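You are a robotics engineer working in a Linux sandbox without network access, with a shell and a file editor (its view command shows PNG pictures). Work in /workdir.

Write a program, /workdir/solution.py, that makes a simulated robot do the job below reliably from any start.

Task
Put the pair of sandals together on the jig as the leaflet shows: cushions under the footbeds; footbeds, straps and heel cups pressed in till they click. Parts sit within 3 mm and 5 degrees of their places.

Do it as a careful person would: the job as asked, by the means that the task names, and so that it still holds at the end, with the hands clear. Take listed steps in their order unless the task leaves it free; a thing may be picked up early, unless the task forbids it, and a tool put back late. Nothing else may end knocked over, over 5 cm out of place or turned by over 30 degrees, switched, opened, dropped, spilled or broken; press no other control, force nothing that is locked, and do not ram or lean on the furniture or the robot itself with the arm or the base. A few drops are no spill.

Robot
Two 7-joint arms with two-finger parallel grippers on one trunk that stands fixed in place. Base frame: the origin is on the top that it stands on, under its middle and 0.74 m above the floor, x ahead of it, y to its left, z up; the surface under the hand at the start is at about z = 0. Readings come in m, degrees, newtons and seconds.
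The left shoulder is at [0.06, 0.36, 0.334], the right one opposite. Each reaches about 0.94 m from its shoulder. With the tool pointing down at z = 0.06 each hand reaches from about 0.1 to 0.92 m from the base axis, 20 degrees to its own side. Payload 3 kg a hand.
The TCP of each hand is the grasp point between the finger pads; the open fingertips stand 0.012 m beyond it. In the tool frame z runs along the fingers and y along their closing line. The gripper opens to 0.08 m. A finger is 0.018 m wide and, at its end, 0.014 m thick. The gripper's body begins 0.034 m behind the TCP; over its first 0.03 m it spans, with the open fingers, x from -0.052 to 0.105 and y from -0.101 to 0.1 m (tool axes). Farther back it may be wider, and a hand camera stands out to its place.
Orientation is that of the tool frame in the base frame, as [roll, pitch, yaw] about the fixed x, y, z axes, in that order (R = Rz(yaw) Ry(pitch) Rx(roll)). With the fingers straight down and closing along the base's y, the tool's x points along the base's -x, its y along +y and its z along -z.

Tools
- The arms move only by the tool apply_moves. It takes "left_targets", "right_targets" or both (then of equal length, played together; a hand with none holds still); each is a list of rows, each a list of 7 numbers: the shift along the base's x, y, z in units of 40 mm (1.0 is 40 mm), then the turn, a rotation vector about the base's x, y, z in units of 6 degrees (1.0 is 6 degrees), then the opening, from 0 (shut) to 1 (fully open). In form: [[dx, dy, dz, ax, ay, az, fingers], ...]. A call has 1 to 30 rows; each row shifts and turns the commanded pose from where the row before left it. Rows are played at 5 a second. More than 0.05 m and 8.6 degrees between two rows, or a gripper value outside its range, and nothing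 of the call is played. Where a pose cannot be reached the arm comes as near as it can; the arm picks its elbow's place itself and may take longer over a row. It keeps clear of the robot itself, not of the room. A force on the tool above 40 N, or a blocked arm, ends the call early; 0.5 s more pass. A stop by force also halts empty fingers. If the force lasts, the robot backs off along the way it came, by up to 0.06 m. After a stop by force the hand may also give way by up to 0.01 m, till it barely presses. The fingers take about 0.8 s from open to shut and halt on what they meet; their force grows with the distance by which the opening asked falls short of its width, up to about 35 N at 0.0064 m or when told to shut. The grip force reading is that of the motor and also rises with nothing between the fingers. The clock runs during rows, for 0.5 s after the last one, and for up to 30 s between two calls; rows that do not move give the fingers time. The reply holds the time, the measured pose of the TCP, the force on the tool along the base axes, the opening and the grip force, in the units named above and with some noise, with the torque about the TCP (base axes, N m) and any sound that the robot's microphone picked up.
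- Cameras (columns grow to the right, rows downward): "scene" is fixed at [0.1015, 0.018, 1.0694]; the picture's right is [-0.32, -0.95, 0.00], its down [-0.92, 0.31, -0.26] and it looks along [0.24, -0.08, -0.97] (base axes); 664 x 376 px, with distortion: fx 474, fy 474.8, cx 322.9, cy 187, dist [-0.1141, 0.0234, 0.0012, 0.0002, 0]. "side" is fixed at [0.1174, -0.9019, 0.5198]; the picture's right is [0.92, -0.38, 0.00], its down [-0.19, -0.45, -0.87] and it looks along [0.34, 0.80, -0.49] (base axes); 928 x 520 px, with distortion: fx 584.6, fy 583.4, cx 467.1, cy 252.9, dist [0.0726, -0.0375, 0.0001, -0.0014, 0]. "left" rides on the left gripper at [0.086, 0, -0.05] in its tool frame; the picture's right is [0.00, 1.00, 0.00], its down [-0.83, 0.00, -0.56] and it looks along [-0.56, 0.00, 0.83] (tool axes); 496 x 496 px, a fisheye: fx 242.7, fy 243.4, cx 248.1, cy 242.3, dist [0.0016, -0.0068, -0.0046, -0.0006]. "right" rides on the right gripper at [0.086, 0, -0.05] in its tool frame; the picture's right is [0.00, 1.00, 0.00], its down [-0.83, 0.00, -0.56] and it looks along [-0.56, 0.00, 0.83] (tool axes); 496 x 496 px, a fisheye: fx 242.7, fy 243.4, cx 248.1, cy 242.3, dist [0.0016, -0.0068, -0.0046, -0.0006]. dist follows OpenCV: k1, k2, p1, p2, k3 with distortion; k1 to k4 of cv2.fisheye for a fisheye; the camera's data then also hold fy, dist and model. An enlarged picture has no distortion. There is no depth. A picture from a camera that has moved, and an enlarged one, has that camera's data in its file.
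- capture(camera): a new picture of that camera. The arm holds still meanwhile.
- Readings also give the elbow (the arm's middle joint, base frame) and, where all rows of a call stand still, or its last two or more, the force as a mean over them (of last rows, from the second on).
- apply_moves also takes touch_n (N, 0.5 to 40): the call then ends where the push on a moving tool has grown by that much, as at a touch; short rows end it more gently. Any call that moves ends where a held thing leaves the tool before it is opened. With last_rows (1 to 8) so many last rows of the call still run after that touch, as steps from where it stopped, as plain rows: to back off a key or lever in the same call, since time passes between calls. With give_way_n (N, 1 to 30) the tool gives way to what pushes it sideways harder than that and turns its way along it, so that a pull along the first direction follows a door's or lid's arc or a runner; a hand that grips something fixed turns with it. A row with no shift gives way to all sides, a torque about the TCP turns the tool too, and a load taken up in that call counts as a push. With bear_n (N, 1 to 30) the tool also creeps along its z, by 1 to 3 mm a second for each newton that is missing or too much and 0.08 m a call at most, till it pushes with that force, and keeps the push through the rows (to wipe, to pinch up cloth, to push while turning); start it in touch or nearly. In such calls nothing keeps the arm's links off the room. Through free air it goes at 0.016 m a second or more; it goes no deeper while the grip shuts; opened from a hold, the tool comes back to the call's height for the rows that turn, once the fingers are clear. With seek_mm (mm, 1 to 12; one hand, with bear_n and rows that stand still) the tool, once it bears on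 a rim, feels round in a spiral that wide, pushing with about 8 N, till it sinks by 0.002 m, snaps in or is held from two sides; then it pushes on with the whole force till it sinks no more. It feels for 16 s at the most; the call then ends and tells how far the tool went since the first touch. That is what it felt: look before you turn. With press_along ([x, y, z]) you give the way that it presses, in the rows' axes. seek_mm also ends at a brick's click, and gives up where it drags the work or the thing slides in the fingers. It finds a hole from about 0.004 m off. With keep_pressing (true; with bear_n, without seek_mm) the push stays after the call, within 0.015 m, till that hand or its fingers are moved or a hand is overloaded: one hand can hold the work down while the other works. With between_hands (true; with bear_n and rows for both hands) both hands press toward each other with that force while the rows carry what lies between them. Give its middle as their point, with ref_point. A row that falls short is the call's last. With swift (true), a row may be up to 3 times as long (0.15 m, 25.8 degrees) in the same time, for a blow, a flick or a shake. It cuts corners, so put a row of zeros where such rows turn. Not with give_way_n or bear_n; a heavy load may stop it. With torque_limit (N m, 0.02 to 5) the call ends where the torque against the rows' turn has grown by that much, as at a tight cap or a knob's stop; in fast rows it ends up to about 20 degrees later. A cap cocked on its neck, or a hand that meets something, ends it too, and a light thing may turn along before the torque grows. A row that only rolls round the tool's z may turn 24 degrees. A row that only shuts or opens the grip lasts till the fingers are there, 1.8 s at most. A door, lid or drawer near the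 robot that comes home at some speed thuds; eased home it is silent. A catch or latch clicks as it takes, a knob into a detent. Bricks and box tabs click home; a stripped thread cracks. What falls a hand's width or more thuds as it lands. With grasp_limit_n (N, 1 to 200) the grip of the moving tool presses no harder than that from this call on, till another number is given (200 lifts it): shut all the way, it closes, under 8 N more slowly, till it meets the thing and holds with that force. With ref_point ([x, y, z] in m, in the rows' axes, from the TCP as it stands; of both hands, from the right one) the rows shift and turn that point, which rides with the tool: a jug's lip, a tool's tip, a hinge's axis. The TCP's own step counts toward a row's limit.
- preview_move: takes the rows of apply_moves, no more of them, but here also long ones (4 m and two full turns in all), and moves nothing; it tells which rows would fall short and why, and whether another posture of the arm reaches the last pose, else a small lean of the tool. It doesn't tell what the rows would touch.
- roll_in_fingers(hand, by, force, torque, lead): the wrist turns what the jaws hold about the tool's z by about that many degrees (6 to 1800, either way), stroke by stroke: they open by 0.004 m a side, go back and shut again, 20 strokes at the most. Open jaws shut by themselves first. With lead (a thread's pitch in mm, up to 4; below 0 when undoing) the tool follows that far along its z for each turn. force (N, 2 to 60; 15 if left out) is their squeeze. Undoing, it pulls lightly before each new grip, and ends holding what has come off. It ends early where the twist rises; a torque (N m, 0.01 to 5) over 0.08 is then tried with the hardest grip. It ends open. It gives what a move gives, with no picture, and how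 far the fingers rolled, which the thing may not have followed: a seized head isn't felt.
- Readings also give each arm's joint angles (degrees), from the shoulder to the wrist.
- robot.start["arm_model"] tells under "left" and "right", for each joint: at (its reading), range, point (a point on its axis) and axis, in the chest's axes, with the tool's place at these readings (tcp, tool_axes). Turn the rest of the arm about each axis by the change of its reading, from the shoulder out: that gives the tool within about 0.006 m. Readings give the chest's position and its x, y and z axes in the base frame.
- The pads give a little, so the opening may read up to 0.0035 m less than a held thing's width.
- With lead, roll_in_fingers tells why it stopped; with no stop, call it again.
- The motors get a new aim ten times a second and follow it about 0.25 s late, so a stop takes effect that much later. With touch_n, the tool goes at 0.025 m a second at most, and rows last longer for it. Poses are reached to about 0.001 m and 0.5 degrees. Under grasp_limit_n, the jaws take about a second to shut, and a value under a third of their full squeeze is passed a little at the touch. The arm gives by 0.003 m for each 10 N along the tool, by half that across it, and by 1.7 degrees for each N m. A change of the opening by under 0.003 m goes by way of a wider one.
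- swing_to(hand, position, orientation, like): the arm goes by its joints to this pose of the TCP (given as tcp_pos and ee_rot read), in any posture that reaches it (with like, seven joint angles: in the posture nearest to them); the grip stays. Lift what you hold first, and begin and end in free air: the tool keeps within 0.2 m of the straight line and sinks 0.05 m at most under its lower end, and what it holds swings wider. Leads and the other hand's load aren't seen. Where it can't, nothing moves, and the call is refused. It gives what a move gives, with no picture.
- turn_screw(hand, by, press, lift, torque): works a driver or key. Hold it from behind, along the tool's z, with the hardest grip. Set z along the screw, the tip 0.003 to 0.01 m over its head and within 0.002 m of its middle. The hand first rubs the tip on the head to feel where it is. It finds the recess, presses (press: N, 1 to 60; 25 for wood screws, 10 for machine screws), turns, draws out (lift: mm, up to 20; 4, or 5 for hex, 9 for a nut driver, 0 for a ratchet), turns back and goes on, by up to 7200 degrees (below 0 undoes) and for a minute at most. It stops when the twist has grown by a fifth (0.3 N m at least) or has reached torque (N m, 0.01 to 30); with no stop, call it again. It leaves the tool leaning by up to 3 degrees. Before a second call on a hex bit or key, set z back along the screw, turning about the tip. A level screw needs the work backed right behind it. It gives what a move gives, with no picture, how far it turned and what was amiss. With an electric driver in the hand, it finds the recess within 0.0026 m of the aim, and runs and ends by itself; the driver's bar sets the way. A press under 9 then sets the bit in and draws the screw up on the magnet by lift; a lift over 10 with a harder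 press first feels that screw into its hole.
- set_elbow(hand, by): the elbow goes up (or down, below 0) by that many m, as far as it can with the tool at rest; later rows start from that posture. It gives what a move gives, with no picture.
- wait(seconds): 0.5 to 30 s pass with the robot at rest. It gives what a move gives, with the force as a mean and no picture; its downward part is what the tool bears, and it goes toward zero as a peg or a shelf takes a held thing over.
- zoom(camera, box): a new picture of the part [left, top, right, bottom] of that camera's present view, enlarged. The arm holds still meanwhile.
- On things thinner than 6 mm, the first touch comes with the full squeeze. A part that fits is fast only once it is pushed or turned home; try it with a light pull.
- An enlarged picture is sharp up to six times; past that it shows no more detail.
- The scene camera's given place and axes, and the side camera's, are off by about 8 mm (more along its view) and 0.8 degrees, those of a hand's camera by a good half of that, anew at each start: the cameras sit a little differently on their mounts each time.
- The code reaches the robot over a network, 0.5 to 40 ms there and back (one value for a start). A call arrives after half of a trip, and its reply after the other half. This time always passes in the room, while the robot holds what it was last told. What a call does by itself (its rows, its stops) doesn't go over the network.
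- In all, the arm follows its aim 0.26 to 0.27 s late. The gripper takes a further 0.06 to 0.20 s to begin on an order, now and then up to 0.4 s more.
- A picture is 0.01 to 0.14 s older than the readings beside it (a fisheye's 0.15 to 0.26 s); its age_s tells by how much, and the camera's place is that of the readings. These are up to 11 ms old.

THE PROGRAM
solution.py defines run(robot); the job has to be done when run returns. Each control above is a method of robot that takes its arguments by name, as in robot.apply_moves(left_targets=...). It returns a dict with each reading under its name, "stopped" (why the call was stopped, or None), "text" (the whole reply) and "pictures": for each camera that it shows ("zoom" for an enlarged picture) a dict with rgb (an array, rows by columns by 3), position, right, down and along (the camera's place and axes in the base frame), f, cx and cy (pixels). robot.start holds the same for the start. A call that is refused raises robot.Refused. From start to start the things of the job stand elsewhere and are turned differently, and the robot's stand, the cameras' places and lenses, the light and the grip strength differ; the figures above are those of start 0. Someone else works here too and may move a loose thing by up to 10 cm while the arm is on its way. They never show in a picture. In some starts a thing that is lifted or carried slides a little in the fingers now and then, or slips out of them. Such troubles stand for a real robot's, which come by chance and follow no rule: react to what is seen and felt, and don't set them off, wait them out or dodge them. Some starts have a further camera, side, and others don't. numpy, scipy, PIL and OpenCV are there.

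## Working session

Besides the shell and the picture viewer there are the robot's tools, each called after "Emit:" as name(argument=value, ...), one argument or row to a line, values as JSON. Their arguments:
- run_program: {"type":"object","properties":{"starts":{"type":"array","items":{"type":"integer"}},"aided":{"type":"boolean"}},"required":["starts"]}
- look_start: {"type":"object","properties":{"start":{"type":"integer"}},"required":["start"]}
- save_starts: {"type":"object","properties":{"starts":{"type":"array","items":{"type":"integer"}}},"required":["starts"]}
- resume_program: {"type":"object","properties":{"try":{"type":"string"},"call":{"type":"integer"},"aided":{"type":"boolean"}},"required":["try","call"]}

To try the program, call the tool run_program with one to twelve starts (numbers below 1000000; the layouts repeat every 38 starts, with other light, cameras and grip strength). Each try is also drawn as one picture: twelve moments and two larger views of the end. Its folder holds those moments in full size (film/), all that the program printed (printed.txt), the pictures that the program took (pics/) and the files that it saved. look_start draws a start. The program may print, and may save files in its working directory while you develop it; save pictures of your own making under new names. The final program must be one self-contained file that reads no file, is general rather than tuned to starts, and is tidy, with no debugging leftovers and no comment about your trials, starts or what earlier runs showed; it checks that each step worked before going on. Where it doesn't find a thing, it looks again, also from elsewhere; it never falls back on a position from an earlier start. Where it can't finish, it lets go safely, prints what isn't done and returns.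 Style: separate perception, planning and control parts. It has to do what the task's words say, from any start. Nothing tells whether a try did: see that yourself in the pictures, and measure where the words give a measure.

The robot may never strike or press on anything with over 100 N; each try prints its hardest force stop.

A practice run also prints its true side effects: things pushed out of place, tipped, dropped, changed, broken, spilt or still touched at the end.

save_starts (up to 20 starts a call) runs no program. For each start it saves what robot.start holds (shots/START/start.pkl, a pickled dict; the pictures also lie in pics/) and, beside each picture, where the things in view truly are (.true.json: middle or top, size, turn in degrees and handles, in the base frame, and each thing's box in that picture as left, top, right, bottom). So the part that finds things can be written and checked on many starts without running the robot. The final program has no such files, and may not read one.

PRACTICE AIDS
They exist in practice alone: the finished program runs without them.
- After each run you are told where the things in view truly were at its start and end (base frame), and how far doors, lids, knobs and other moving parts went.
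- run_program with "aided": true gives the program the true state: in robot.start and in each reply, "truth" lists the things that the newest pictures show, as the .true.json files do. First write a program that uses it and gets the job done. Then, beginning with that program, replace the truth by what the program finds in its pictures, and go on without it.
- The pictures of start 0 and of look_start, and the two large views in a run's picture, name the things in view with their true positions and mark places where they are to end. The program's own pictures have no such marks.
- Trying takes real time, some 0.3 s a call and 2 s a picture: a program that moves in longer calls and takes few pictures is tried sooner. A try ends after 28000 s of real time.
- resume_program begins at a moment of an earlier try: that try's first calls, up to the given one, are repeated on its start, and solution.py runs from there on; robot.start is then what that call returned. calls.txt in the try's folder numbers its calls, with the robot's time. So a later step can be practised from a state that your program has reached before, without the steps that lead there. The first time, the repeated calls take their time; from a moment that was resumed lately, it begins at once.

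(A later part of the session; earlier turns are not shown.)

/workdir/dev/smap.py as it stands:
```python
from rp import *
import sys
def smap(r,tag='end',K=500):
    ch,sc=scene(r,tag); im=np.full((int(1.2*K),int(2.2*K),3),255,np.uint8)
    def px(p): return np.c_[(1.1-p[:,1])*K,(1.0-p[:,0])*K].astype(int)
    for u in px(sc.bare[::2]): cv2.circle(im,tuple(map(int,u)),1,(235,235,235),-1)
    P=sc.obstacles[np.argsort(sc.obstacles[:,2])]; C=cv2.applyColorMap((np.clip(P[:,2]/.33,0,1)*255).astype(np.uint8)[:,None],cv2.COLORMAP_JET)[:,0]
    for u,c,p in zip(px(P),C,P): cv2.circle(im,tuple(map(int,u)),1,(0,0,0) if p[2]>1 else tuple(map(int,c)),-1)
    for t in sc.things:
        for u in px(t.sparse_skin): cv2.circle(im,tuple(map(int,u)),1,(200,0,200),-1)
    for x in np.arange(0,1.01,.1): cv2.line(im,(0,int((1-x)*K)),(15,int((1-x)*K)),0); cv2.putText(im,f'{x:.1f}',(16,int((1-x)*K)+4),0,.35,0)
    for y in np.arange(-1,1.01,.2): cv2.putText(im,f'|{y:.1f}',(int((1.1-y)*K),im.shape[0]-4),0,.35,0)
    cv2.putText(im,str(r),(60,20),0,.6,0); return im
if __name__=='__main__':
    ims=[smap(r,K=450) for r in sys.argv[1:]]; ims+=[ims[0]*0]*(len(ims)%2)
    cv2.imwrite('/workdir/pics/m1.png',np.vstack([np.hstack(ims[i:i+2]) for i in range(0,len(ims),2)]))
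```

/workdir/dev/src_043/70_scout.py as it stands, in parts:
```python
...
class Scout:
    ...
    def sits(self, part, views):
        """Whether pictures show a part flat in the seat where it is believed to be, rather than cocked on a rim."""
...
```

```bash
cd /workdir/runs; sed -n '113,329p' 043_start46/dev.txt | grep -v "swing  " | cut -c1-210
```

```text
  219.0 step ======== heel cushion -1 real 399 cpu 52
  219.0 pick left toe strap at [0.54 0.28 0.02] lean 0 hold [ 0.  0. 24.] w71 tilt 14 cost 4.4 lift 0.140
  232.2     apply 1x [0. 0. 0.] f80  [0.5436, 0.279, 0.168] F [-0.5, -0.3, 0.5] op 0.0801   
  233.2   #19 track toe strap e0.77 c0.85 s1.00 d [-0.8  0.4 -0.5  0.   0.  -0.1] TRUE-err [ 0.1 -0.1 -0.7] yaw 0.2 tilt 0.0/0 
  238.9     apply 25x [  -0.5    0.9 -120.7] f80 {'touch_n': 6} [0.5455, 0.2784, 0.0478] F [0.6, -0.3, -0.9] op 0.0801   
  240.0   #20 track toe strap e0.83 c0.88 s1.00 d [-0.   0.1  0.   0.   0.  -0. ] TRUE-err [ 0.1  0.  -0.7] yaw 0.2 tilt 0.0/0 
  241.5     apply 5x [ -2.4   1.6 -20.8] f80 {'touch_n': 6} [0.5427, 0.281, 0.0269] F [-0.1, -0.2, 0.2] op 0.0801   
  242.3     apply 1x [ 0.4 -1.   0.4] f80 {'touch_n': 8} [0.5429, 0.279, 0.0272] F [-1.1, 0.5, -0.4] op 0.0801   
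  243.0     apply 1x [0.2 1.  0.1] f80 {'touch_n': 8} [0.5417, 0.2806, 0.0278] F [0.4, -0.4, 0.0] op 0.0801   
  243.7     apply 1x [ 1.4 -0.6 -0.5] f80 {'touch_n': 8} [0.5439, 0.2805, 0.0278] F [-0.2, 0.4, -0.2] op 0.0801   
  244.4     apply 1x [-0.8 -0.5 -0.5] f80 {'touch_n': 8} [0.5427, 0.2792, 0.0268] F [0.9, -0.2, -0.1] op 0.0801   
  245.2     apply 1x [0.4 0.8 0.5] f80 {'touch_n': 8} [0.5428, 0.2806, 0.0267] F [-0.1, -0.1, -0.3] op 0.0801   
  246.6     apply 1x [0. 0. 0.] f0  [0.5428, 0.2808, 0.0266] F [0.4, -0.2, 0.8] op 0.0702   
  248.3     apply 6x [  0.    0.  141.4] f0  [0.5438, 0.2789, 0.1666] F [0.2, -0.3, -1.2] op 0.0702   
  249.3   #21 measure_load toe strap e0.84 c0.95 s0.98 d [-0.3  0.   0.3  0.5  0.   0.2] TRUE-err [-0.4 -0.1 -0.3] yaw 0.4 tilt 0.3/0 
  249.3 set_down 
  249.3   #22 measure_load toe strap e0.84 c0.95 s0.98 d [-0.  -0.   0.1  0.1 -0.1  0. ] TRUE-err [-0.5 -0.2 -0.2] yaw 0.4 tilt 0.4/0 
  255.0   #23 measure_load toe strap e0.77 c0.91 s0.91 d [ 0.2 -0.2  0.1 -0.1 -0.1 -0.1] TRUE-err [0.  0.5 0.1] yaw -0.1 tilt 0.1/1 
  257.7     apply 10x [ -0.9  -0.4 -46. ] f0 {'touch_n': 6} [0.1799, -0.1904, 0.0382] F [-0.3, 0.3, 0.8] op 0.0702   
  259.5     apply 5x [  1.    0.5 -13.3] f0 {'touch_n': 4} [0.1809, -0.1899, 0.0264] F [-0.1, 0.4, 0.4] op 0.0702 row 5 (left hand): TOUCH  
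  260.4     apply 1x [0. 0. 0.] f80  [0.1809, -0.1899, 0.0263] F [-0.3, -0.4, -0.3] op 0.0802   
  262.3     apply 3x [ 0.   0.  58.6] f80  [0.1807, -0.191, 0.0831] F [-0.9, -0.5, 0.0] op 0.0802   
  263.3   #24 track toe strap e0.77 c0.88 s1.00 d [ 0.2 -0.1 -0.6  0.   0.  -0.2] TRUE-err [ 0.2  0.3 -0.6] yaw -0.2 tilt 0.0/0 
  263.3 pick left heel cushion at [0.65 0.28 0.  ] lean 0 hold [0. 0. 6.] w28 tilt 32 cost 6.7 lift 0.140
  271.7     apply 1x [0. 0. 0.] f42  [0.646, 0.2768, 0.1586] F [1.0, 0.2, -0.5] op 0.0421   
  272.7   #25 track heel cushion e0.88 c0.96 s1.00 d [-0.4 -0.4  0.2  0.   0.   0. ] TRUE-err [ 0.5 -0.2 -0.4] yaw 0.0 tilt 0.0/0 
  278.2     apply 24x [  -0.5    0.1 -119.8] f42 {'touch_n': 6} [0.6459, 0.2774, 0.0386] F [-0.3, 0.5, -0.7] op 0.0421   
  279.2   #26 track heel cushion e0.15 c0.02 s1.00 d [-6.6 -6.4  0.8  0.   0.   0. ] TRUE-err [-45.1 -78.6   0.5] yaw 0.0 tilt 0.0/0 
  280.8     apply 5x [  0.    0.  120.1] f42  [0.6445, 0.2774, 0.1594] F [0.5, -0.2, 1.0] op 0.0421   
  280.8 SETBACK in pick : the heel cushion isn't where it was [  -8.   18.   14.  126.   54.   27. -102.]
  280.8 search_near [0.65 0.28 0.  ] ['heel cushion']
  281.9     apply 1x [0. 0. 0.] f80  [0.6448, 0.2774, 0.1596] F [0.2, 0.3, -0.5] op 0.0799   
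  287.3 study heel cushion [0.68 0.35 0.01] 1.61
  305.0   #27 study*21 heel cushion e0.80 c0.99 s1.00 d [  1.    0.7   2.6   0.    0.  -59.2] TRUE-err [-0.4 -0.8  0.8] yaw 0.0 tilt 0.0/0 
  305.0 pick left heel cushion at [0.68 0.35 0.01] lean 0 hold [0. 0. 6.] w28 tilt 14 cost 4.2 lift 0.140
  314.7     apply 1x [0. 0. 0.] f42  [0.6839, 0.3483, 0.1586] F [-0.5, -0.1, -0.1] op 0.0422   
  315.7   #28 track heel cushion e0.81 c0.95 s1.00 d [-0.5  0.8  0.   0.   0.   0. ] TRUE-err [-0.9  0.   0.8] yaw 0.0 tilt 0.0/0 
  321.1     apply 24x [  -0.8    0.7 -119.9] f42 {'touch_n': 6} [0.684, 0.347, 0.0389] F [0.1, 0.2, -0.3] op 0.0422   
  322.1   #29 track heel cushion e0.84 c0.97 s1.00 d [ 0.  -0.2 -0.6  0.   0.   0. ] TRUE-err [-0.9 -0.1  0.2] yaw 0.0 tilt 0.0/0 
  323.7     apply 5x [ -0.9   1.7 -21. ] f42 {'touch_n': 6} [0.6832, 0.349, 0.0166] F [-0.1, -0.4, 0.2] op 0.0422   
  325.1     apply 1x [0. 0. 0.] f0  [0.6832, 0.3493, 0.0163] F [0.2, 0.9, 0.8] op 0.0267   
  327.0     apply 6x [  0.    0.  142.3] f0  [0.6827, 0.3499, 0.1603] F [0.0, 0.0, 0.7] op 0.0267   
  328.0   #30 measure_load heel cushion e0.86 c0.70 s0.84 d [ 0.3 -0.4  0.8  0.6  0.7  0.1] TRUE-err [-0.  -0.6  0.7] yaw 0.0 tilt 1.1/4 
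  328.0 insert 
  334.9   #31 measure_load heel cushion e0.89 c0.68 s0.84 d [ 0.2  0.  -0.2 -0.5  0.4  0.1] TRUE-err [0.3 0.5 0. ] yaw 0.0 tilt 0.6/4 
  334.9   #32 track left sole e0.88 c0.78 s0.77 d [-0.2 -1.2  0.1  0.  -0.  -0.1] TRUE-err [-0.1  0.4 -0.1] yaw -0.1 tilt 0.1/0 
  335.7     apply 1x [-0.5 -1.  -1.7] f0 {'touch_n': 8} [0.2848, 0.0649, 0.1042] F [0.0, 0.2, -0.3] op 0.0267   
  336.4     apply 1x [ 0.2 -0.  -0.4] f0 {'touch_n': 8} [0.2845, 0.0658, 0.1042] F [-0.8, -0.5, -0.4] op 0.0267   
  338.6     apply 8x [  0.5  -0.9 -38.4] f0 {'touch_n': 6} [0.2856, 0.0643, 0.0648] F [0.7, -0.5, 0.2] op 0.0267   
  339.6   #33 measure_load heel cushion e0.91 c0.74 s0.82 d [-0.1 -0.   0.6 -0.5 -0.7  0.1] TRUE-err [ 0.2  1.1 -0. ] yaw 0.0 tilt 0.8/3 
  339.6   #34 track left sole e0.87 c0.68 s0.64 d [-0.1  0.2  0.2  0.  -0.  -0. ] TRUE-err [-0.2  0.7  0.1] yaw -0.1 tilt 0.1/0 
  340.5     apply 1x [-0.4  0.6 -7.5] f0 {'touch_n': 8} [0.2859, 0.0653, 0.0581] F [0.7, 0.8, 0.2] op 0.0267   
  341.2     apply 1x [-0.8 -0.3 -0.7] f0 {'touch_n': 8} [0.2851, 0.0649, 0.0572] F [-0.4, -0.3, -0.5] op 0.0267   
  342.2     apply 4x [ 0.   0.1 -7.8] f0 {'touch_n': 5} [0.2852, 0.0648, 0.0558] F [-0.5, 0.0, 1.0] op 0.0267 row 2 (left hand): TOUCH  
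  342.9     apply 1x [0.  0.  1.8] f0  [0.2852, 0.065, 0.0568] F [0.1, 0.5, 1.3] op 0.0267   
  343.8     apply 1x [0. 0. 0.] f42  [0.2851, 0.0642, 0.0573] F [0.1, 0.6, 0.7] op 0.0419   
  345.8     apply 2x [ 0.   0.  46.9] f42  [0.2871, 0.0631, 0.1035] F [-0.3, -0.1, -0.2] op 0.0419   
  346.8   #35 sits*4 heel cushion e0.89 c0.91 s0.81 d [  0.3  -2.2   4.1 -16.9  -0.2   2.2] TRUE-err [ 0.  -0.1  0.4] yaw -0.0 tilt 17.0/17 
  346.8 SETBACK in insert : the heel cushion doesn't sit right [ -26.   13.   72.  154.   -4.   34. -130.]
  346.8 pick right heel cushion at [0.28 0.07 0.04] lean 17 hold [0. 0. 6.] w28 tilt 1 cost 10.5 lift 0.050
  363.4     apply 1x [0. 0. 0.] f80  [0.2988, 0.0557, 0.1046] F [-0.2, 0.3, 0.9] op 0.0798   
  364.4   #36 track heel cushion e0.75 c0.91 s1.00 d [-0.5  0.8 -0.3  0.   0.   0. ] TRUE-err [-0.5  0.7  0.1] yaw -0.0 tilt 17.0/17 
  366.5     apply 7x [ -0.5   0.9 -30.5] f80 {'touch_n': 6} [0.2988, 0.0556, 0.0738] F [-0.8, 0.4, -0.2] op 0.0798   
  367.5   #37 track heel cushion e0.78 c0.95 s0.94 d [-0.2  0.5 -0.3  0.   0.   0. ] TRUE-err [-0.7  1.2 -0.2] yaw -0.0 tilt 17.0/17 
  369.1     apply 5x [ -0.7   1.3 -20.4] f80 {'touch_n': 6} [0.2982, 0.0577, 0.0534] F [-2.2, -0.6, 2.6] op 0.0804   
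  369.8     apply 1x [-0.1 -0.7  0.3] f80 {'touch_n': 8} [0.2981, 0.0574, 0.0535] F [-2.0, 0.9, 2.1] op 0.0804   
  370.7     apply 1x [0. 0. 0.] f0  [0.2994, 0.0577, 0.0534] F [0.9, -0.9, 1.2] op 0.057 row 1 (right hand): the force on the tool passed its limit at 40 N (the readings are from after the stop)  
  372.0     apply 1x [0. 0. 0.] f80  [0.2994, 0.0576, 0.0534] F [0.9, 0.1, 0.4] op 0.0799   
  373.2     apply 3x [ 0.   0.  51.1] f80  [0.2982, 0.0574, 0.1044] F [-0.2, 0.0, -0.2] op 0.0799   
  373.2 SETBACK in pick : the heel cushion isn't between the fingers as it should be [ 55.  13.   5. 141.  -3.  26.   7.]
  373.2 search_near [0.28 0.07 0.  ] ['heel cushion']
  375.6 study heel cushion [0.28 0.06 0.04] 1.33
  390.1   #38 study*3 heel cushion e0.82 c0.83 s0.72 d [ 1.8 -0.6 -4.3 11.5 -9.2 59.3] TRUE-err [0.1 0.3 1.2] yaw 0.0 tilt 4.6/0 
  390.1 pick left heel cushion at [ 0.16 -0.29  0.  ] lean 0 hold [0. 0. 6.] w28 tilt 33 cost 23.7 lift 0.050
  428.4     apply 1x [0. 0. 0.] f45  [0.1593, -0.2839, 0.068] F [-0.7, -0.6, -0.2] op 0.0448   
  429.4   #39 track heel cushion e0.91 c0.95 s1.00 d [ 0.1 -1.5  0.2  0.   0.   0. ] TRUE-err [-0.1 -0.8 -0.4] yaw 0.0 tilt 0.0/0 
  431.2     apply 6x [  0.4  -0.9 -29.7] f45 {'touch_n': 6} [0.1602, -0.2845, 0.0383] F [-0.1, -0.5, 0.0] op 0.0448   
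  432.2   #40 track heel cushion e0.91 c0.80 s1.00 d [0.5 0.3 0.4 0.  0.  0. ] TRUE-err [ 0.4 -0.5 -0. ] yaw 0.0 tilt 0.0/0 
  433.6     apply 4x [ -0.4  -0.  -19.6] f45 {'touch_n': 6} [0.1599, -0.2825, 0.0199] F [0.6, 0.4, 1.0] op 0.0448   
  434.3     apply 1x [ 0.2 -1.9 -1.2] f45 {'touch_n': 8} [0.1605, -0.2846, 0.0174] F [0.6, 0.3, -0.4] op 0.0448   
  435.2     apply 1x [-0.4  0.2  1.3] f45 {'touch_n': 8} [0.1596, -0.2848, 0.0192] F [0.7, -0.2, 0.1] op 0.0448   
  436.3     apply 1x [0. 0. 0.] f0  [0.159, -0.2848, 0.0196] F [-0.3, -0.1, 0.5] op 0.0265   
  437.3     apply 2x [ 0.   0.  48.4] f0  [0.1596, -0.2845, 0.0685] F [0.2, 0.1, -0.4] op 0.0265   
  438.3   #41 measure_load heel cushion e0.94 c0.82 s0.90 d [ 0.2  0.1  0.2  2.  -1.4 -0.4] TRUE-err [ 0.1 -1.   0.1] yaw 0.0 tilt 2.3/2 
  438.3 set_down 
  438.3   #42 measure_load heel cushion e0.95 c0.81 s0.90 d [ 0.  -0.   0.   0.4  0.2 -0.3] TRUE-err [ 0.2 -1.1  0.1] yaw 0.0 tilt 2.5/2 
  446.1   #43 measure_load heel cushion e0.95 c0.82 s0.90 d [ 0.  -0.  -0.4  0.2 -0.2 -0.2] TRUE-err [-1.4  0.3 -0.5] yaw 0.0 tilt 0.3/2 
  448.2     apply 8x [  0.4  -0.  -37.5] f0 {'touch_n': 6} [0.1638, 0.2096, 0.0348] F [1.0, -0.8, -0.2] op 0.0265   
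  449.8     apply 5x [  0.2  -0.3 -13.1] f0 {'touch_n': 4} [0.1637, 0.2085, 0.0228] F [0.6, -0.1, 0.9] op 0.0265   
  450.9     apply 1x [0. 0. 0.] f45  [0.1636, 0.2087, 0.0228] F [-0.1, 0.0, -0.9] op 0.0443   
  452.0     apply 3x [ 0.   0.  50.4] f45  [0.1622, 0.2105, 0.0733] F [-0.2, 0.0, -0.4] op 0.0443   
  453.0   #44 track heel cushion e0.90 c0.96 s1.00 d [-0.2 -0.8  0.2  0.   0.   0. ] TRUE-err [-0.2  0.5 -0.3] yaw 0.0 tilt 0.0/0 
  453.0 pick right heel cushion at [0.16 0.21 0.01] lean 0 hold [0. 0. 6.] w28 tilt 14 cost 4.2 lift 0.050
  493.4     apply 1x [0. 0. 0.] f42  [0.1598, 0.2094, 0.0679] F [-0.4, 0.7, 0.3] op 0.0418   
  494.4   #45 track heel cushion e0.84 c0.98 s1.00 d [ 0.3 -0.2 -0.2  0.   0.   0. ] TRUE-err [ 0.1  0.3 -0.5] yaw 0.0 tilt 0.0/0 
  496.4     apply 7x [  0.3  -0.1 -30.6] f42 {'touch_n': 6} [0.1595, 0.2102, 0.0376] F [-0.2, 1.6, 1.0] op 0.0418   
  497.4   #46 track heel cushion e0.86 c0.98 s1.00 d [-0.   0.5 -0.2  0.   0.   0. ] TRUE-err [ 0.1  0.8 -0.6] yaw 0.0 tilt 0.0/0 
  499.0     apply 5x [  0.6  -0.3 -20.4] f42 {'touch_n': 6} [0.1599, 0.2088, 0.0177] F [0.0, -0.3, -0.2] op 0.0418   
  499.7     apply 1x [ 0.2  1.  -0.4] f42 {'touch_n': 8} [0.1608, 0.2098, 0.0165] F [-0.2, 0.7, -0.1] op 0.0418   
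  500.4     apply 1x [-0.7  0.   0.8] f42 {'touch_n': 8} [0.1599, 0.2099, 0.0172] F [0.1, 0.1, 0.4] op 0.0418   
  501.6     apply 1x [0. 0. 0.] f0  [0.16, 0.2098, 0.017] F [-1.0, 0.6, 0.6] op 0.0266   
  502.7     apply 3x [ 0.  0. 51.] f0  [0.1598, 0.2096, 0.0668] F [0.3, -0.2, 0.5] op 0.0266   
  503.7   #47 measure_load heel cushion e0.93 c0.71 s0.84 d [-0.2  0.2  0.8 -0.2  0.2  0.1] TRUE-err [-0.4  1.1 -0.1] yaw 0.0 tilt 0.5/1 
  503.7 insert 
  508.4   #48 measure_load heel cushion e0.95 c0.57 s0.84 d [-0.1  0.3 -0.   0.2 -0.2  0. ] TRUE-err [0.4 0.4 0.1] yaw 0.0 tilt 0.3/1 
  508.4   #49 track left sole e0.88 c0.78 s0.78 d [ 1.6 -0.6  0.  -0.   0.   1. ] TRUE-err [-0.6  0.   0.1] yaw -0.1 tilt 0.1/0 
  509.2     apply 1x [ 2.  -1.2 -1.5] f0 {'touch_n': 8} [0.2861, 0.0647, 0.1062] F [0.8, -0.5, -0.4] op 0.0266   
  511.4     apply 8x [  0.1  -0.9 -38.8] f0 {'touch_n': 6} [0.2855, 0.0629, 0.0664] F [0.0, -0.2, 0.1] op 0.0266   
  512.4   #50 measure_load heel cushion e0.94 c0.60 s0.84 d [-0.1 -0.1  0.1  0.2  0.1  0. ] TRUE-err [ 0.4  0.3 -0.3] yaw 0.0 tilt 0.2/1 
  512.4   #51 track left sole e0.74 c0.53 s0.51 d [0.2 0.1 0.2 0.  0.  0.1] TRUE-err [-0.4  0.1  0.3] yaw 0.0 tilt 0.1/0 
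  513.3     apply 1x [ 1.1  0.9 -7. ] f0 {'touch_n': 8} [0.2867, 0.0638, 0.0595] F [0.3, 0.5, -0.5] op 0.0266   
  514.3     apply 4x [-0.3  0.1 -8. ] f0 {'touch_n': 5} [0.2867, 0.0639, 0.0569] F [-0.4, -0.7, 2.0] op 0.0266 row 3 (right hand): TOUCH  
  515.0     apply 1x [-0.3 -0.  10.6] f0  [0.2876, 0.0627, 0.0669] F [-0.1, 1.1, -0.2] op 0.0266   
  516.0   #52 measure_load heel cushion e0.94 c0.60 s0.84 d [-0.1  0.1  0.2  0.1  0.4  0. ] TRUE-err [0.5 0.2 0.2] yaw 0.0 tilt 0.2/0 
  516.0   #53 track left sole e0.74 c0.54 s0.53 d [-0.1  0.2  0.2 -0.  -0.  -0.1] TRUE-err [-0.6  0.3  0.4] yaw -0.0 tilt 0.1/0 
  517.0     apply 1x [-1.9  1.2 -7.3] f0 {'touch_n': 8} [0.2863, 0.0655, 0.0597] F [-0.4, -0.4, 0.0] op 0.0266   
  517.7     apply 1x [-0.7 -1.5 -0.2] f0 {'touch_n': 8} [0.2848, 0.0644, 0.0597] F [-0.6, 0.1, -0.9] op 0.0266   
  518.4     apply 1x [ 0.8 -0.4 -0.2] f0 {'touch_n': 8} [0.2852, 0.0649, 0.0594] F [-0.5, -0.1, 0.2] op 0.0266   
  519.1     apply 1x [ 0.4 -0.9  0.1] f0 {'touch_n': 8} [0.2854, 0.0629, 0.0595] F [-0.2, -0.1, -0.9] op 0.0266   
  519.9     apply 1x [ 0.2  1.1 -0. ] f0 {'touch_n': 8} [0.2866, 0.0637, 0.0595] F [0.1, 0.5, 0.6] op 0.0266   
  520.6     apply 1x [-1.   0.3 -0. ] f0 {'touch_n': 8} [0.2854, 0.0638, 0.0602] F [-0.7, 0.8, -0.4] op 0.0266   
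  521.6     apply 4x [ 0.2  0.2 -8.7] f0 {'touch_n': 5} [0.2859, 0.0644, 0.057] F [-0.1, 1.1, 0.2] op 0.0266 row 3 (right hand): TOUCH  
  522.4     apply 1x [ 0.4 -0.3 10.5] f0  [0.2864, 0.0641, 0.067] F [0.1, 0.5, 0.0] op 0.0266   
  523.4   #54 measure_load heel cushion e0.94 c0.61 s0.82 d [-0.2  0.1 -0.1 -0.   0.6 -0. ] TRUE-err [0.4 0.6 0.2] yaw 0.0 tilt 0.7/0 
  523.4   #55 track left sole e0.75 c0.54 s0.53 d [-0.  -0.1 -0.2  0.   0.   0. ] TRUE-err [-0.6  0.2  0.2] yaw -0.0 tilt 0.1/0 
  524.3     apply 1x [ 0.5 -0.2 -7.5] f0 {'touch_n': 8} [0.2853, 0.0641, 0.0587] F [1.2, 0.1, -0.1] op 0.0266   
  525.0     apply 1x [ 1.7 -0.2  0.7] f0 {'touch_n': 8} [0.2877, 0.0639, 0.0602] F [-0.8, -0.9, -0.7] op 0.0266   
  525.7     apply 1x [-0.7 -0.  -0.8] f0 {'touch_n': 8} [0.2865, 0.0636, 0.0588] F [0.1, 0.0, -0.7] op 0.0266   
  526.5     apply 1x [0.5 0.3 0.6] f0 {'touch_n': 8} [0.2876, 0.0638, 0.0598] F [0.4, -0.4, -0.2] op 0.0266   
  527.2     apply 1x [-0.6  0.1 -0.4] f0 {'touch_n': 8} [0.2866, 0.0638, 0.0594] F [-0.9, -0.4, 0.3] op 0.0266   
  528.2     apply 4x [ 0.4  0.1 -8. ] f0 {'touch_n': 5} [0.2865, 0.064, 0.057] F [-0.3, 0.5, 0.8] op 0.0266 row 2 (right hand): TOUCH  
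  528.9     apply 1x [-0.2 -0.1 10.4] f0  [0.2867, 0.0632, 0.0666] F [0.2, 0.0, 0.4] op 0.0266   
  529.9   #56 measure_load heel cushion e0.94 c0.61 s0.84 d [-0.1 -0.  -0.1 -0.   0.1 -0. ] TRUE-err [-0.1  0.9 -0.1] yaw 0.0 tilt 0.3/1 
  529.9   #57 track left sole e0.76 c0.54 s0.54 d [ 0.1  0.1 -0.1 -0.  -0.  -0. ] TRUE-err [-0.5  0.3  0.2] yaw -0.0 tilt 0.1/0 
  530.8     apply 1x [-0.4  1.2 -7.3] f0 {'touch_n': 8} [0.2868, 0.0648, 0.0605] F [-0.7, 0.2, 0.2] op 0.0266   
  531.9     apply 4x [-0.2 -0.1 -9.1] f0 {'touch_n': 5} [0.2863, 0.0657, 0.0571] F [-1.2, 0.2, 0.6] op 0.0266 row 3 (right hand): TOUCH  
  532.6     apply 1x [ 0.3 -1.7 10.3] f0  [0.2877, 0.0644, 0.067] F [0.3, 0.1, -0.8] op 0.0266   
  533.6   #58 measure_load heel cushion e0.94 c0.60 s0.82 d [-0.   0.1  0.1 -0.   0.2 -0. ] TRUE-err [0.1 0.9 0.5] yaw 0.0 tilt 0.2/0 
  533.6   #59 track left sole e0.75 c0.56 s0.54 d [ 0.1  0.1  0.   0.   0.  -0. ] TRUE-err [-0.4  0.4  0.2] yaw -0.0 tilt 0.1/0 
  534.5     apply 1x [-0.6 -1.1 -7.9] f0 {'touch_n': 8} [0.2865, 0.0631, 0.0582] F [-0.3, -0.3, -0.4] op 0.0266   
  535.5     apply 4x [ 0.2  0.2 -6.9] f0 {'touch_n': 5} [0.2855, 0.0629, 0.0571] F [0.0, 0.5, 1.3] op 0.0266 row 3 (right hand): TOUCH  
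  536.2     apply 1x [ 1.2  1.1 10.2] f0  [0.2866, 0.0627, 0.0661] F [-0.2, 0.5, -0.8] op 0.0266   
  537.3   #60 measure_load heel cushion e0.94 c0.60 s0.82 d [-0.  -0.1  0.1 -0.   0.1 -0. ] TRUE-err [0.4 0.3 0.5] yaw 0.0 tilt 0.4/0 
  537.3   #61 track left sole e0.76 c0.53 s0.53 d [-0.  -0.1  0.1  0.  -0.  -0. ] TRUE-err [-0.4  0.3  0.3] yaw -0.0 tilt 0.1/0 
  538.1     apply 1x [-1.5  1.1 -6.8] f0 {'touch_n': 8} [0.2851, 0.0639, 0.0598] F [-0.1, -0.3, -0.3] op 0.0266   
  539.2     apply 4x [ 0.   0.1 -8.5] f0 {'touch_n': 5} [0.2866, 0.064, 0.057] F [0.1, -0.8, 1.0] op 0.0266 row 3 (right hand): TOUCH  
  539.9     apply 1x [ 0.   0.  10.3] f0  [0.2861, 0.0641, 0.0668] F [0.7, 0.4, -0.5] op 0.0266   
  540.9   #62 measure_load heel cushion e0.94 c0.61 s0.84 d [-0.2  0.  -0.2 -0.   0.3 -0. ] TRUE-err [0.2 0.5 0. ] yaw 0.0 tilt 0.2/0 
  540.9   #63 track left sole e0.76 c0.54 s0.54 d [-0.1  0.1 -0.1 -0.   0.   0. ] TRUE-err [-0.5  0.4  0.2] yaw -0.0 tilt 0.1/0 
  541.9     apply 1x [ 1.6 -0.  -7.4] f0 {'touch_n': 8} [0.2882, 0.0648, 0.0603] F [0.5, 0.1, 0.5] op 0.0266   
  542.6     apply 1x [-0.1 -0.7 -0.9] f0 {'touch_n': 8} [0.2891, 0.0651, 0.0595] F [0.2, 0.4, -0.1] op 0.0266   
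  543.3     apply 1x [-1.  -1.  -0.1] f0 {'touch_n': 8} [0.287, 0.0636, 0.0593] F [0.4, 0.3, 0.2] op 0.0266   
  544.0     apply 1x [1.1 0.5 0.1] f0 {'touch_n': 8} [0.2884, 0.0636, 0.0593] F [-0.2, 1.0, 0.2] op 0.0266   
  544.8     apply 1x [-0.3  0.5  0.1] f0 {'touch_n': 8} [0.287, 0.0639, 0.0592] F [-0.4, 0.4, -0.7] op 0.0266   
  545.5     apply 1x [1.1 0.2 0.2] f0 {'touch_n': 8} [0.2891, 0.0639, 0.0603] F [0.2, 0.7, -0.6] op 0.0266   
  546.2     apply 1x [-1.   0.2 -0.9] f0 {'touch_n': 8} [0.2876, 0.0639, 0.0587] F [0.2, -0.3, -0.1] op 0.0266   
  547.3     apply 4x [ 0.5  0.2 -7.3] f0 {'touch_n': 5} [0.2883, 0.065, 0.0572] F [-0.2, 0.4, 0.8] op 0.0266 row 3 (right hand): TOUCH  
  548.1     apply 1x [-1.7 -0.9 10.2] f0  [0.2859, 0.0647, 0.0661] F [0.1, 0.6, 0.3] op 0.0266   
  549.1   #64 measure_load heel cushion e0.94 c0.60 s0.82 d [-0.1 -0.3 -0.   0.   0.3 -0. ] TRUE-err [-0.1  0.8  0.3] yaw 0.0 tilt 0.4/0 
  549.1   #65 track left sole e0.77 c0.52 s0.54 d [-0.1 -0.2  0.1 -0.  -0.   0. ] TRUE-err [-0.6  0.2  0.3] yaw -0.0 tilt 0.1/0 
  550.0     apply 1x [-2.  -0.6 -6.6] f0 {'touch_n': 8} [0.2849, 0.0635, 0.0596] F [0.0, -0.7, -0.9] op 0.0266   
  550.8     apply 1x [-0.7  0.6 -0.1] f0 {'touch_n': 8} [0.2838, 0.0642, 0.0597] F [-0.5, -0.8, 0.2] op 0.0266   
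  551.8     apply 4x [ 0.4 -0.1 -8.2] f0 {'touch_n': 5} [0.2846, 0.0646, 0.0575] F [1.2, 0.2, 0.7] op 0.0266 row 3 (right hand): TOUCH  
  552.5     apply 1x [ 1.9 -0.5 10. ] f0  [0.2865, 0.0632, 0.0683] F [0.5, 0.0, -0.6] op 0.0266   
  553.5   #66 measure_load heel cushion e0.93 c0.62 s0.82 d [-0.2  0.   0.  -0.1  1.6 -0.1] TRUE-err [-0.8  0.4  0.4] yaw 0.0 tilt 1.5/1 
  553.5   #67 track left sole e0.77 c0.54 s0.56 d [ 0.   0.2 -0.2  0.  -0.  -0. ] TRUE-err [-0.6  0.4  0.1] yaw -0.1 tilt 0.1/0 
  554.5     apply 1x [ 2.1  1.  -8.9] f0 {'touch_n': 8} [0.2882, 0.0641, 0.0593] F [-0.1, -0.3, -0.2] op 0.0266   
  555.5     apply 4x [ 0.4  0.2 -8. ] f0 {'touch_n': 5} [0.2891, 0.0642, 0.0569] F [0.5, 0.6, 0.4] op 0.0266 row 2 (right hand): TOUCH  
  556.5     apply 2x [ 0.   0.  49.3] f0  [0.2896, 0.0633, 0.1066] F [0.8, -0.7, -0.1] op 0.0266   
  556.5 SETBACK in insert : the heel cushion doesn't go into its place [103.  16. -39. 145. -22.  17.  86.]
  556.5 set_down 
  557.5   #68 measure_load heel cushion e0.94 c0.55 s0.82 d [ 0.1 -0.1  0.1 -0.1 -0.7 -0. ] TRUE-err [-0.3  0.5 -0.1] yaw 0.0 tilt 0.9/1 
  562.6   #69 measure_load heel cushion e0.93 c0.67 s0.82 d [-0.   0.   0.2 -0.2 -0.1 -0. ] TRUE-err [ 0.  -0.4  0.1] yaw 0.0 tilt 0.5/0 
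  564.7     apply 8x [ -0.   -0.3 -38.3] f0 {'touch_n': 6} [0.1602, 0.2096, 0.0271] F [0.0, 0.4, -0.3] op 0.0266   
  566.5     apply 5x [ -0.    0.8 -12.8] f0 {'touch_n': 4} [0.1599, 0.2108, 0.0164] F [0.0, -0.5, -0.1] op 0.0266 row 5 (right hand): TOUCH  
  567.4     apply 1x [0. 0. 0.] f42  [0.1599, 0.2108, 0.0163] F [-0.9, -0.2, 0.1] op 0.0426   
  568.5     apply 3x [ 0.   0.  50.3] f42  [0.1611, 0.2106, 0.0669] F [-0.5, 0.2, 0.1] op 0.0426   
  569.5   #70 track heel cushion e0.83 c0.98 s1.00 d [-0.2  0.8  0.1  0.   0.   0. ] TRUE-err [-0.2  0.2 -0.4] yaw 0.0 tilt 0.0/0 
```

```bash
cd /workdir/runs; grep -c "sits.*cushion" 0[34]*/dev.txt | awk -F: '{s+=$2} END{print s}'; grep "sits.*cushion" 0[234]*/dev.txt | grep -v "/0 $" | cut -c1-170; echo; grep -B45 -A3 "SETBACK in insert" 043_start59/dev.txt | grep -v "swing  " | cut -c1-200 | tail -32; grep -B8 -A3 "SETBACK.*met" 043_start67/dev.txt | cut -c1-200
```

```text
220
038_start74/dev.txt:  429.5   #58 sits*6 ball cushion e0.85 c0.73 s0.71 d [ -0.3  -2.9   4.6 -16.1   0.3   1.7] TRUE-err [-0.3  0.6  0. ] yaw 0.0 tilt 16.2/16 
043_start46/dev.txt:  346.8   #35 sits*4 heel cushion e0.89 c0.91 s0.81 d [  0.3  -2.2   4.1 -16.9  -0.2   2.2] TRUE-err [ 0.  -0.1  0.4] yaw -0.0 tilt 17.0/17 

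  540.1     apply 5x [ -0.2  -0.5 -20.8] f80 {'touch_n': 6} [0.0916, -0.5394, 0.0265] F [-0.8, -0.7, -0.6] op 0.0798   
  541.8     apply 1x [0. 0. 0.] f0  [0.0915, -0.5394, 0.0264] F [0.2, 0.2, -0.2] op 0.0701   
  542.9     apply 3x [ 0.   0.  57.8] f0  [0.0912, -0.5392, 0.0858] F [-0.3, -0.2, 0.0] op 0.0701   
  544.0   #82 measure_load toe strap e0.71 c0.85 s0.93 d [-0.1 -0.   0.4 -0.   0.1  0. ] TRUE-err [ 0.2  0.1 -0.5] yaw 0.3 tilt 0.1/0 
  544.0 insert 
  548.0   #83 measure_load toe strap e0.78 c0.83 s0.91 d [-0.   0.5  0.3  0.2 -0.1  0. ] TRUE-err [ 0.4  0.3 -0.2] yaw -0.2 tilt 0.5/0 
  548.0   #84 track right sole e0.90 c0.83 s0.74 d [ 0.2  0.  -0.  -0.  -0.   0.2] TRUE-err [0.2 0.1 0.3] yaw 0.2 tilt 0.2/0 
  549.7     apply 1x [ 0.8  0.9 -2.6] f0 {'touch_n': 8} [0.3861, -0.3444, 0.1147] F [-0.3, 0.1, -0.1] op 0.0701   
  551.9     apply 8x [ -0.5  -0.7 -36.9] f0 {'touch_n': 6} [0.3856, -0.345, 0.0774] F [0.5, 0.2, -1.1] op 0.0701   
  552.9   #85 measure_load toe strap e0.73 c0.84 s0.90 d [ 0.3  0.4  0.3  0.3 -0.   0. ] TRUE-err [0.4 0.6 0.2] yaw 0.3 tilt 0.5/0 
  552.9   #86 track right sole e0.88 c0.76 s0.67 d [ 0.2  0.1 -0.  -0.  -0.  -0. ] TRUE-err [0.4 0.2 0.3] yaw 0.2 tilt 0.2/0 
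  554.0     apply 1x [-0.1 -0.4 -8. ] f0 {'touch_n': 8} [0.3852, -0.3456, 0.0698] F [-0.2, 1.3, -0.9] op 0.0701   
  556.5     apply 11x [  0.2   0.2 -17.7] f0 {'touch_n': 5} [0.3857, -0.3451, 0.0563] F [0.7, -0.3, 0.8] op 0.0701 row 10 (right hand): TOUCH  
  558.6     apply 8x [-0.3 -0.3  0. ] f0 {'bear_n': 12} [0.3857, -0.3452, 0.056] F [-3.0, -1.2, 12.4] op 0.0701   
  560.8     apply 8x [-0.3 -0.2  0. ] f0 {'bear_n': 12} [0.3857, -0.3452, 0.056] F [-2.3, -1.2, 10.7] op 0.0701   
  562.9     apply 8x [-0.3 -0.2  0. ] f0 {'bear_n': 14} [0.3858, -0.3452, 0.056] F [-4.5, -1.1, 15.6] op 0.0701   
  565.1     apply 8x [-0.4 -0.2  0. ] f0 {'bear_n': 18} [0.3858, -0.3451, 0.0559] F [-4.9, -1.5, 19.1] op 0.0701   
  567.2     apply 8x [-0.4 -0.3  0. ] f0 {'bear_n': 22} [0.3858, -0.3451, 0.0559] F [-6.9, -0.9, 22.3] op 0.0701   
  568.2     apply 2x [-0.4 -0.3 21.7] f0  [0.3839, -0.3458, 0.0719] F [-0.3, 0.0, 1.3] op 0.0701   
  569.2   #87 measure_load toe strap e0.74 c0.83 s0.91 d [-0.3 -0.4  0.1 -0.5 -0.  -0.2] TRUE-err [-0.3  0.6 -0.5] yaw 0.0 tilt 0.6/1 
  569.2   #88 track right sole e0.87 c0.79 s0.64 d [-0.3 -0.1  0.1  0.   0.   0. ] TRUE-err [0.1 0.1 0.4] yaw 0.2 tilt 0.2/0 
  570.2     apply 1x [ 0.6  0.6 -2.3] f0 {'touch_n': 8} [0.3848, -0.345, 0.0695] F [-0.2, 0.0, 0.6] op 0.0701   
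  572.9     apply 11x [ -0.1  -0.2 -17.5] f0 {'touch_n': 5} [0.3854, -0.3454, 0.0561] F [0.0, 0.4, 0.8] op 0.0701 row 11 (right hand): TOUCH  
  575.0     apply 8x [0.  0.2 0. ] f0 {'bear_n': 12} [0.3855, -0.3454, 0.056] F [-2.5, 0.7, 12.1] op 0.0701   
  577.2     apply 8x [-0.1  0.2  0. ] f0 {'bear_n': 12} [0.3855, -0.3454, 0.056] F [-2.6, 0.4, 11.2] op 0.0701   
  579.3     apply 8x [-0.1  0.2  0. ] f0 {'bear_n': 14} [0.3855, -0.3454, 0.056] F [-3.8, -0.2, 15.5] op 0.0701   
  581.5     apply 8x [-0.1  0.2  0. ] f0 {'bear_n': 18} [0.3856, -0.3454, 0.0559] F [-4.6, 1.6, 19.3] op 0.0701   
  583.6     apply 8x [-0.2  0.2  0. ] f0 {'bear_n': 22} [0.3856, -0.3454, 0.0559] F [-6.8, 0.3, 22.9] op 0.0701   
  584.8     apply 3x [ 0.   0.  58.8] f0  [0.3846, -0.3448, 0.1088] F [0.1, 0.7, 0.1] op 0.0701   
  584.8 SETBACK in insert : the toe strap doesn't go into its place [  0.  12.   2. 141.   1.  68.   1.]
  584.8 set_down 
  585.8   #89 measure_load toe strap e0.79 c0.82 s0.93 d [-0.  -0.2  0.1 -0.2  0.   0.1] TRUE-err [0.3 0.5 0.5] yaw 0.4 tilt 0.4/1 
  492.1 step ======== toe strap 1 real 693 cpu 67
  492.1 pick right toe strap at [ 0.44 -0.45  0.02] lean 0 hold [ 0.  0. 24.] w71 tilt 0 cost 1.4 lift 0.054
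  494.9     swing   [0.4383, 0.36, 0.6273] F [0.7, 0.2, 0.8] op 0.0799   [  0. -25.   0. 100.  -0. 105.   0.]
  498.5     swing   [0.4361, -0.4447, 0.0814] F [0.4, 0.2, -0.1] op 0.0559   [ -14.    7.    2.  158.   -1.   15. -116.]
  499.7     apply 1x [0. 0. 0.] f80  [0.4365, -0.4444, 0.0822] F [-0.7, -0.1, 0.4] op 0.0799   
  500.7   #72 track toe strap e0.78 c0.87 s1.00 d [ 0.4  0.4 -0.3  0.   0.   0.2] TRUE-err [-0.4 -0.2 -0.5] yaw -0.2 tilt 0.0/0 
  503.0     apply 7x [  0.1   0.2 -34.7] f80 {'touch_n': 6} [0.436, -0.4442, 0.0506] F [0.0, 0.3, 0.6] op 0.0799 row 7 (right hand): TOUCH  
  503.9     apply 2x [ 0.   0.  31.6] f80  [0.4348, -0.4441, 0.0824] F [-1.0, 0.0, -0.7] op 0.0799   
  503.9 SETBACK in pick : the hand met something on its way down [ -15.    6.    2.  159.   -1.   15. -116.]
  503.9 pick right toe strap at [ 0.44 -0.44  0.02] lean 0 hold [ 0.  0. 24.] w71 tilt 0 cost 4.3 lift 0.054
  509.4     swing   [0.4366, -0.4444, 0.0814] F [0.3, 0.8, 0.8] op 0.0799   [-13.   7.   0. 158.   0.  15.  64.]
  510.4   #73 track toe strap e0.80 c0.96 s1.00 d [ 0.7 -0.5 -0.   0.   0.  -0.2] TRUE-err [ 0.4 -0.7 -0.5] yaw -0.3 tilt 0.0/0 
```

```bash
cd /workdir/runs; grep -A40 "SETBACK in insert" 043_start59/dev.txt | grep -v "swing  " | cut -c1-200 | sed -n '8,34p'; python -c "
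import cv2,numpy as np
a=[cv2.resize(cv2.imread(f),(500,500)) for f in ['043_start67/fits/72.jpg','043_start67/fits/73.jpg','043_start59/fits/86.jpg']]
cv2.imwrite('/workdir/pics/a.png',np.hstack(a))"; cd ../dev; python smap.py 043_start67
```

```text
  595.1     apply 3x [ 0.   0.  56.4] f80  [0.3403, -0.5301, 0.0854] F [-0.5, -0.3, -0.7] op 0.0803   
  596.2   #91 track toe strap e0.86 c0.83 s1.00 d [ 0.   0.2 -0.5  0.   0.   0.2] TRUE-err [ 0.   0.8 -0.5] yaw 0.2 tilt 0.0/0 
  596.2 pick right toe strap at [ 0.34 -0.53  0.02] lean 0 hold [ 0.  0. 24.] w71 tilt 0 cost 5.1 lift 0.054
  601.2   #92 track toe strap e0.79 c0.96 s1.00 d [ 0.5 -0.2 -0.   0.   0.  -0.1] TRUE-err [ 0.6  0.5 -0.5] yaw 0.1 tilt 0.0/0 
  603.4     apply 7x [  0.7  -0.1 -34.5] f80 {'touch_n': 6} [0.3406, -0.5293, 0.0475] F [0.2, -0.4, -0.3] op 0.0803   
  604.4   #93 track toe strap e0.77 c0.92 s1.00 d [ 0.1 -0.2  0.1  0.   0.   0.1] TRUE-err [ 0.6  0.3 -0.4] yaw 0.2 tilt 0.0/0 
  605.8     apply 4x [  0.2  -0.6 -20. ] f80 {'touch_n': 6} [0.3413, -0.5292, 0.0282] F [-0.4, 0.6, 0.3] op 0.0803   
  606.5     apply 1x [-0.7 -0.5 -0.6] f80 {'touch_n': 8} [0.3408, -0.5303, 0.0272] F [-1.2, -0.3, -0.4] op 0.0803   
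  607.3     apply 1x [-0.2  0.6  0.4] f80 {'touch_n': 8} [0.3402, -0.5292, 0.0271] F [0.7, -0.1, 0.5] op 0.0803   
  609.0     apply 1x [0. 0. 0.] f0  [0.3403, -0.5293, 0.027] F [0.5, 0.4, -0.5] op 0.0699   
  610.1     apply 3x [ 0.  0. 55.] f0  [0.341, -0.5299, 0.0824] F [0.8, 0.6, -0.1] op 0.0699   
  611.1   #94 measure_load toe strap e0.74 c0.80 s0.90 d [ 0.   0.4  0.2 -0.2 -0.2  0.4] TRUE-err [0.4 0.4 0.3] yaw 0.6 tilt 0.3/0 
  611.1 insert 
  617.2   #95 measure_load toe strap e0.79 c0.86 s0.90 d [-0.5  0.1  0.3  0.1  0.  -0.1] TRUE-err [-1.   0.3  0.6] yaw 0.8 tilt 0.2/0 
  617.2   #96 track right sole e0.86 c0.74 s0.76 d [-0.4 -0.6  0.1  0.  -0.   0. ] TRUE-err [-0.3 -0.5  0.4] yaw 0.2 tilt 0.2/0 
  619.6     apply 8x [ -0.3  -0.8 -36.3] f0 {'touch_n': 6} [0.3854, -0.3448, 0.0784] F [0.3, 0.2, 0.0] op 0.0699   
  620.6   #97 measure_load toe strap e0.79 c0.86 s0.90 d [ 0.2  0.   0.   0.  -0.  -0.1] TRUE-err [-0.  -0.2  0.6] yaw 0.2 tilt 0.2/0 
  620.6   #98 track right sole e0.86 c0.69 s0.54 d [ 0.2 -0.1  0.1 -0.   0.   0. ] TRUE-err [-0.  -0.7  0.5] yaw 0.3 tilt 0.2/0 
  621.7     apply 1x [-0.1 -0.4 -8.3] f0 {'touch_n': 8} [0.3851, -0.3451, 0.0695] F [-0.5, 0.2, 0.4] op 0.0699   
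  624.3     apply 11x [  0.2  -0.2 -16.8] f0 {'touch_n': 5} [0.3857, -0.3463, 0.0569] F [0.2, 0.4, 0.7] op 0.0699 row 10 (right hand): TOUCH ['heard: snap'] 
  625.2     apply 1x [0. 0. 0.] f80  [0.3855, -0.3464, 0.0568] F [1.1, -0.2, -0.2] op 0.0801   
  626.4     apply 3x [ 0.   0.  57.7] f80  [0.3854, -0.3466, 0.1144] F [0.1, -0.4, 0.7] op 0.0801   
  626.4 step ======== instep strap -1 real 923 cpu 94
  626.4 pick left instep strap at [0.34 0.07 0.03] lean 0 hold [ 0.  0. 25.] w56 tilt 0 cost 1.8 lift 0.064
  635.2     apply 1x [0. 0. 0.] f70  [0.3356, 0.0655, 0.0939] F [0.9, 0.2, -0.5] op 0.0696   
  636.2   #99 track instep strap e0.79 c0.94 s1.00 d [ 1.1  0.2 -0.2  0.   0.  -0.4] TRUE-err [-0.4  0.3 -0.4] yaw 0.1 tilt 0.0/0 
  638.7     apply 9x [  0.    0.8 -44.6] f70 {'touch_n': 6} [0.3354, 0.0669, 0.0491] F [0.0, 0.2, 0.0] op 0.0696   
```

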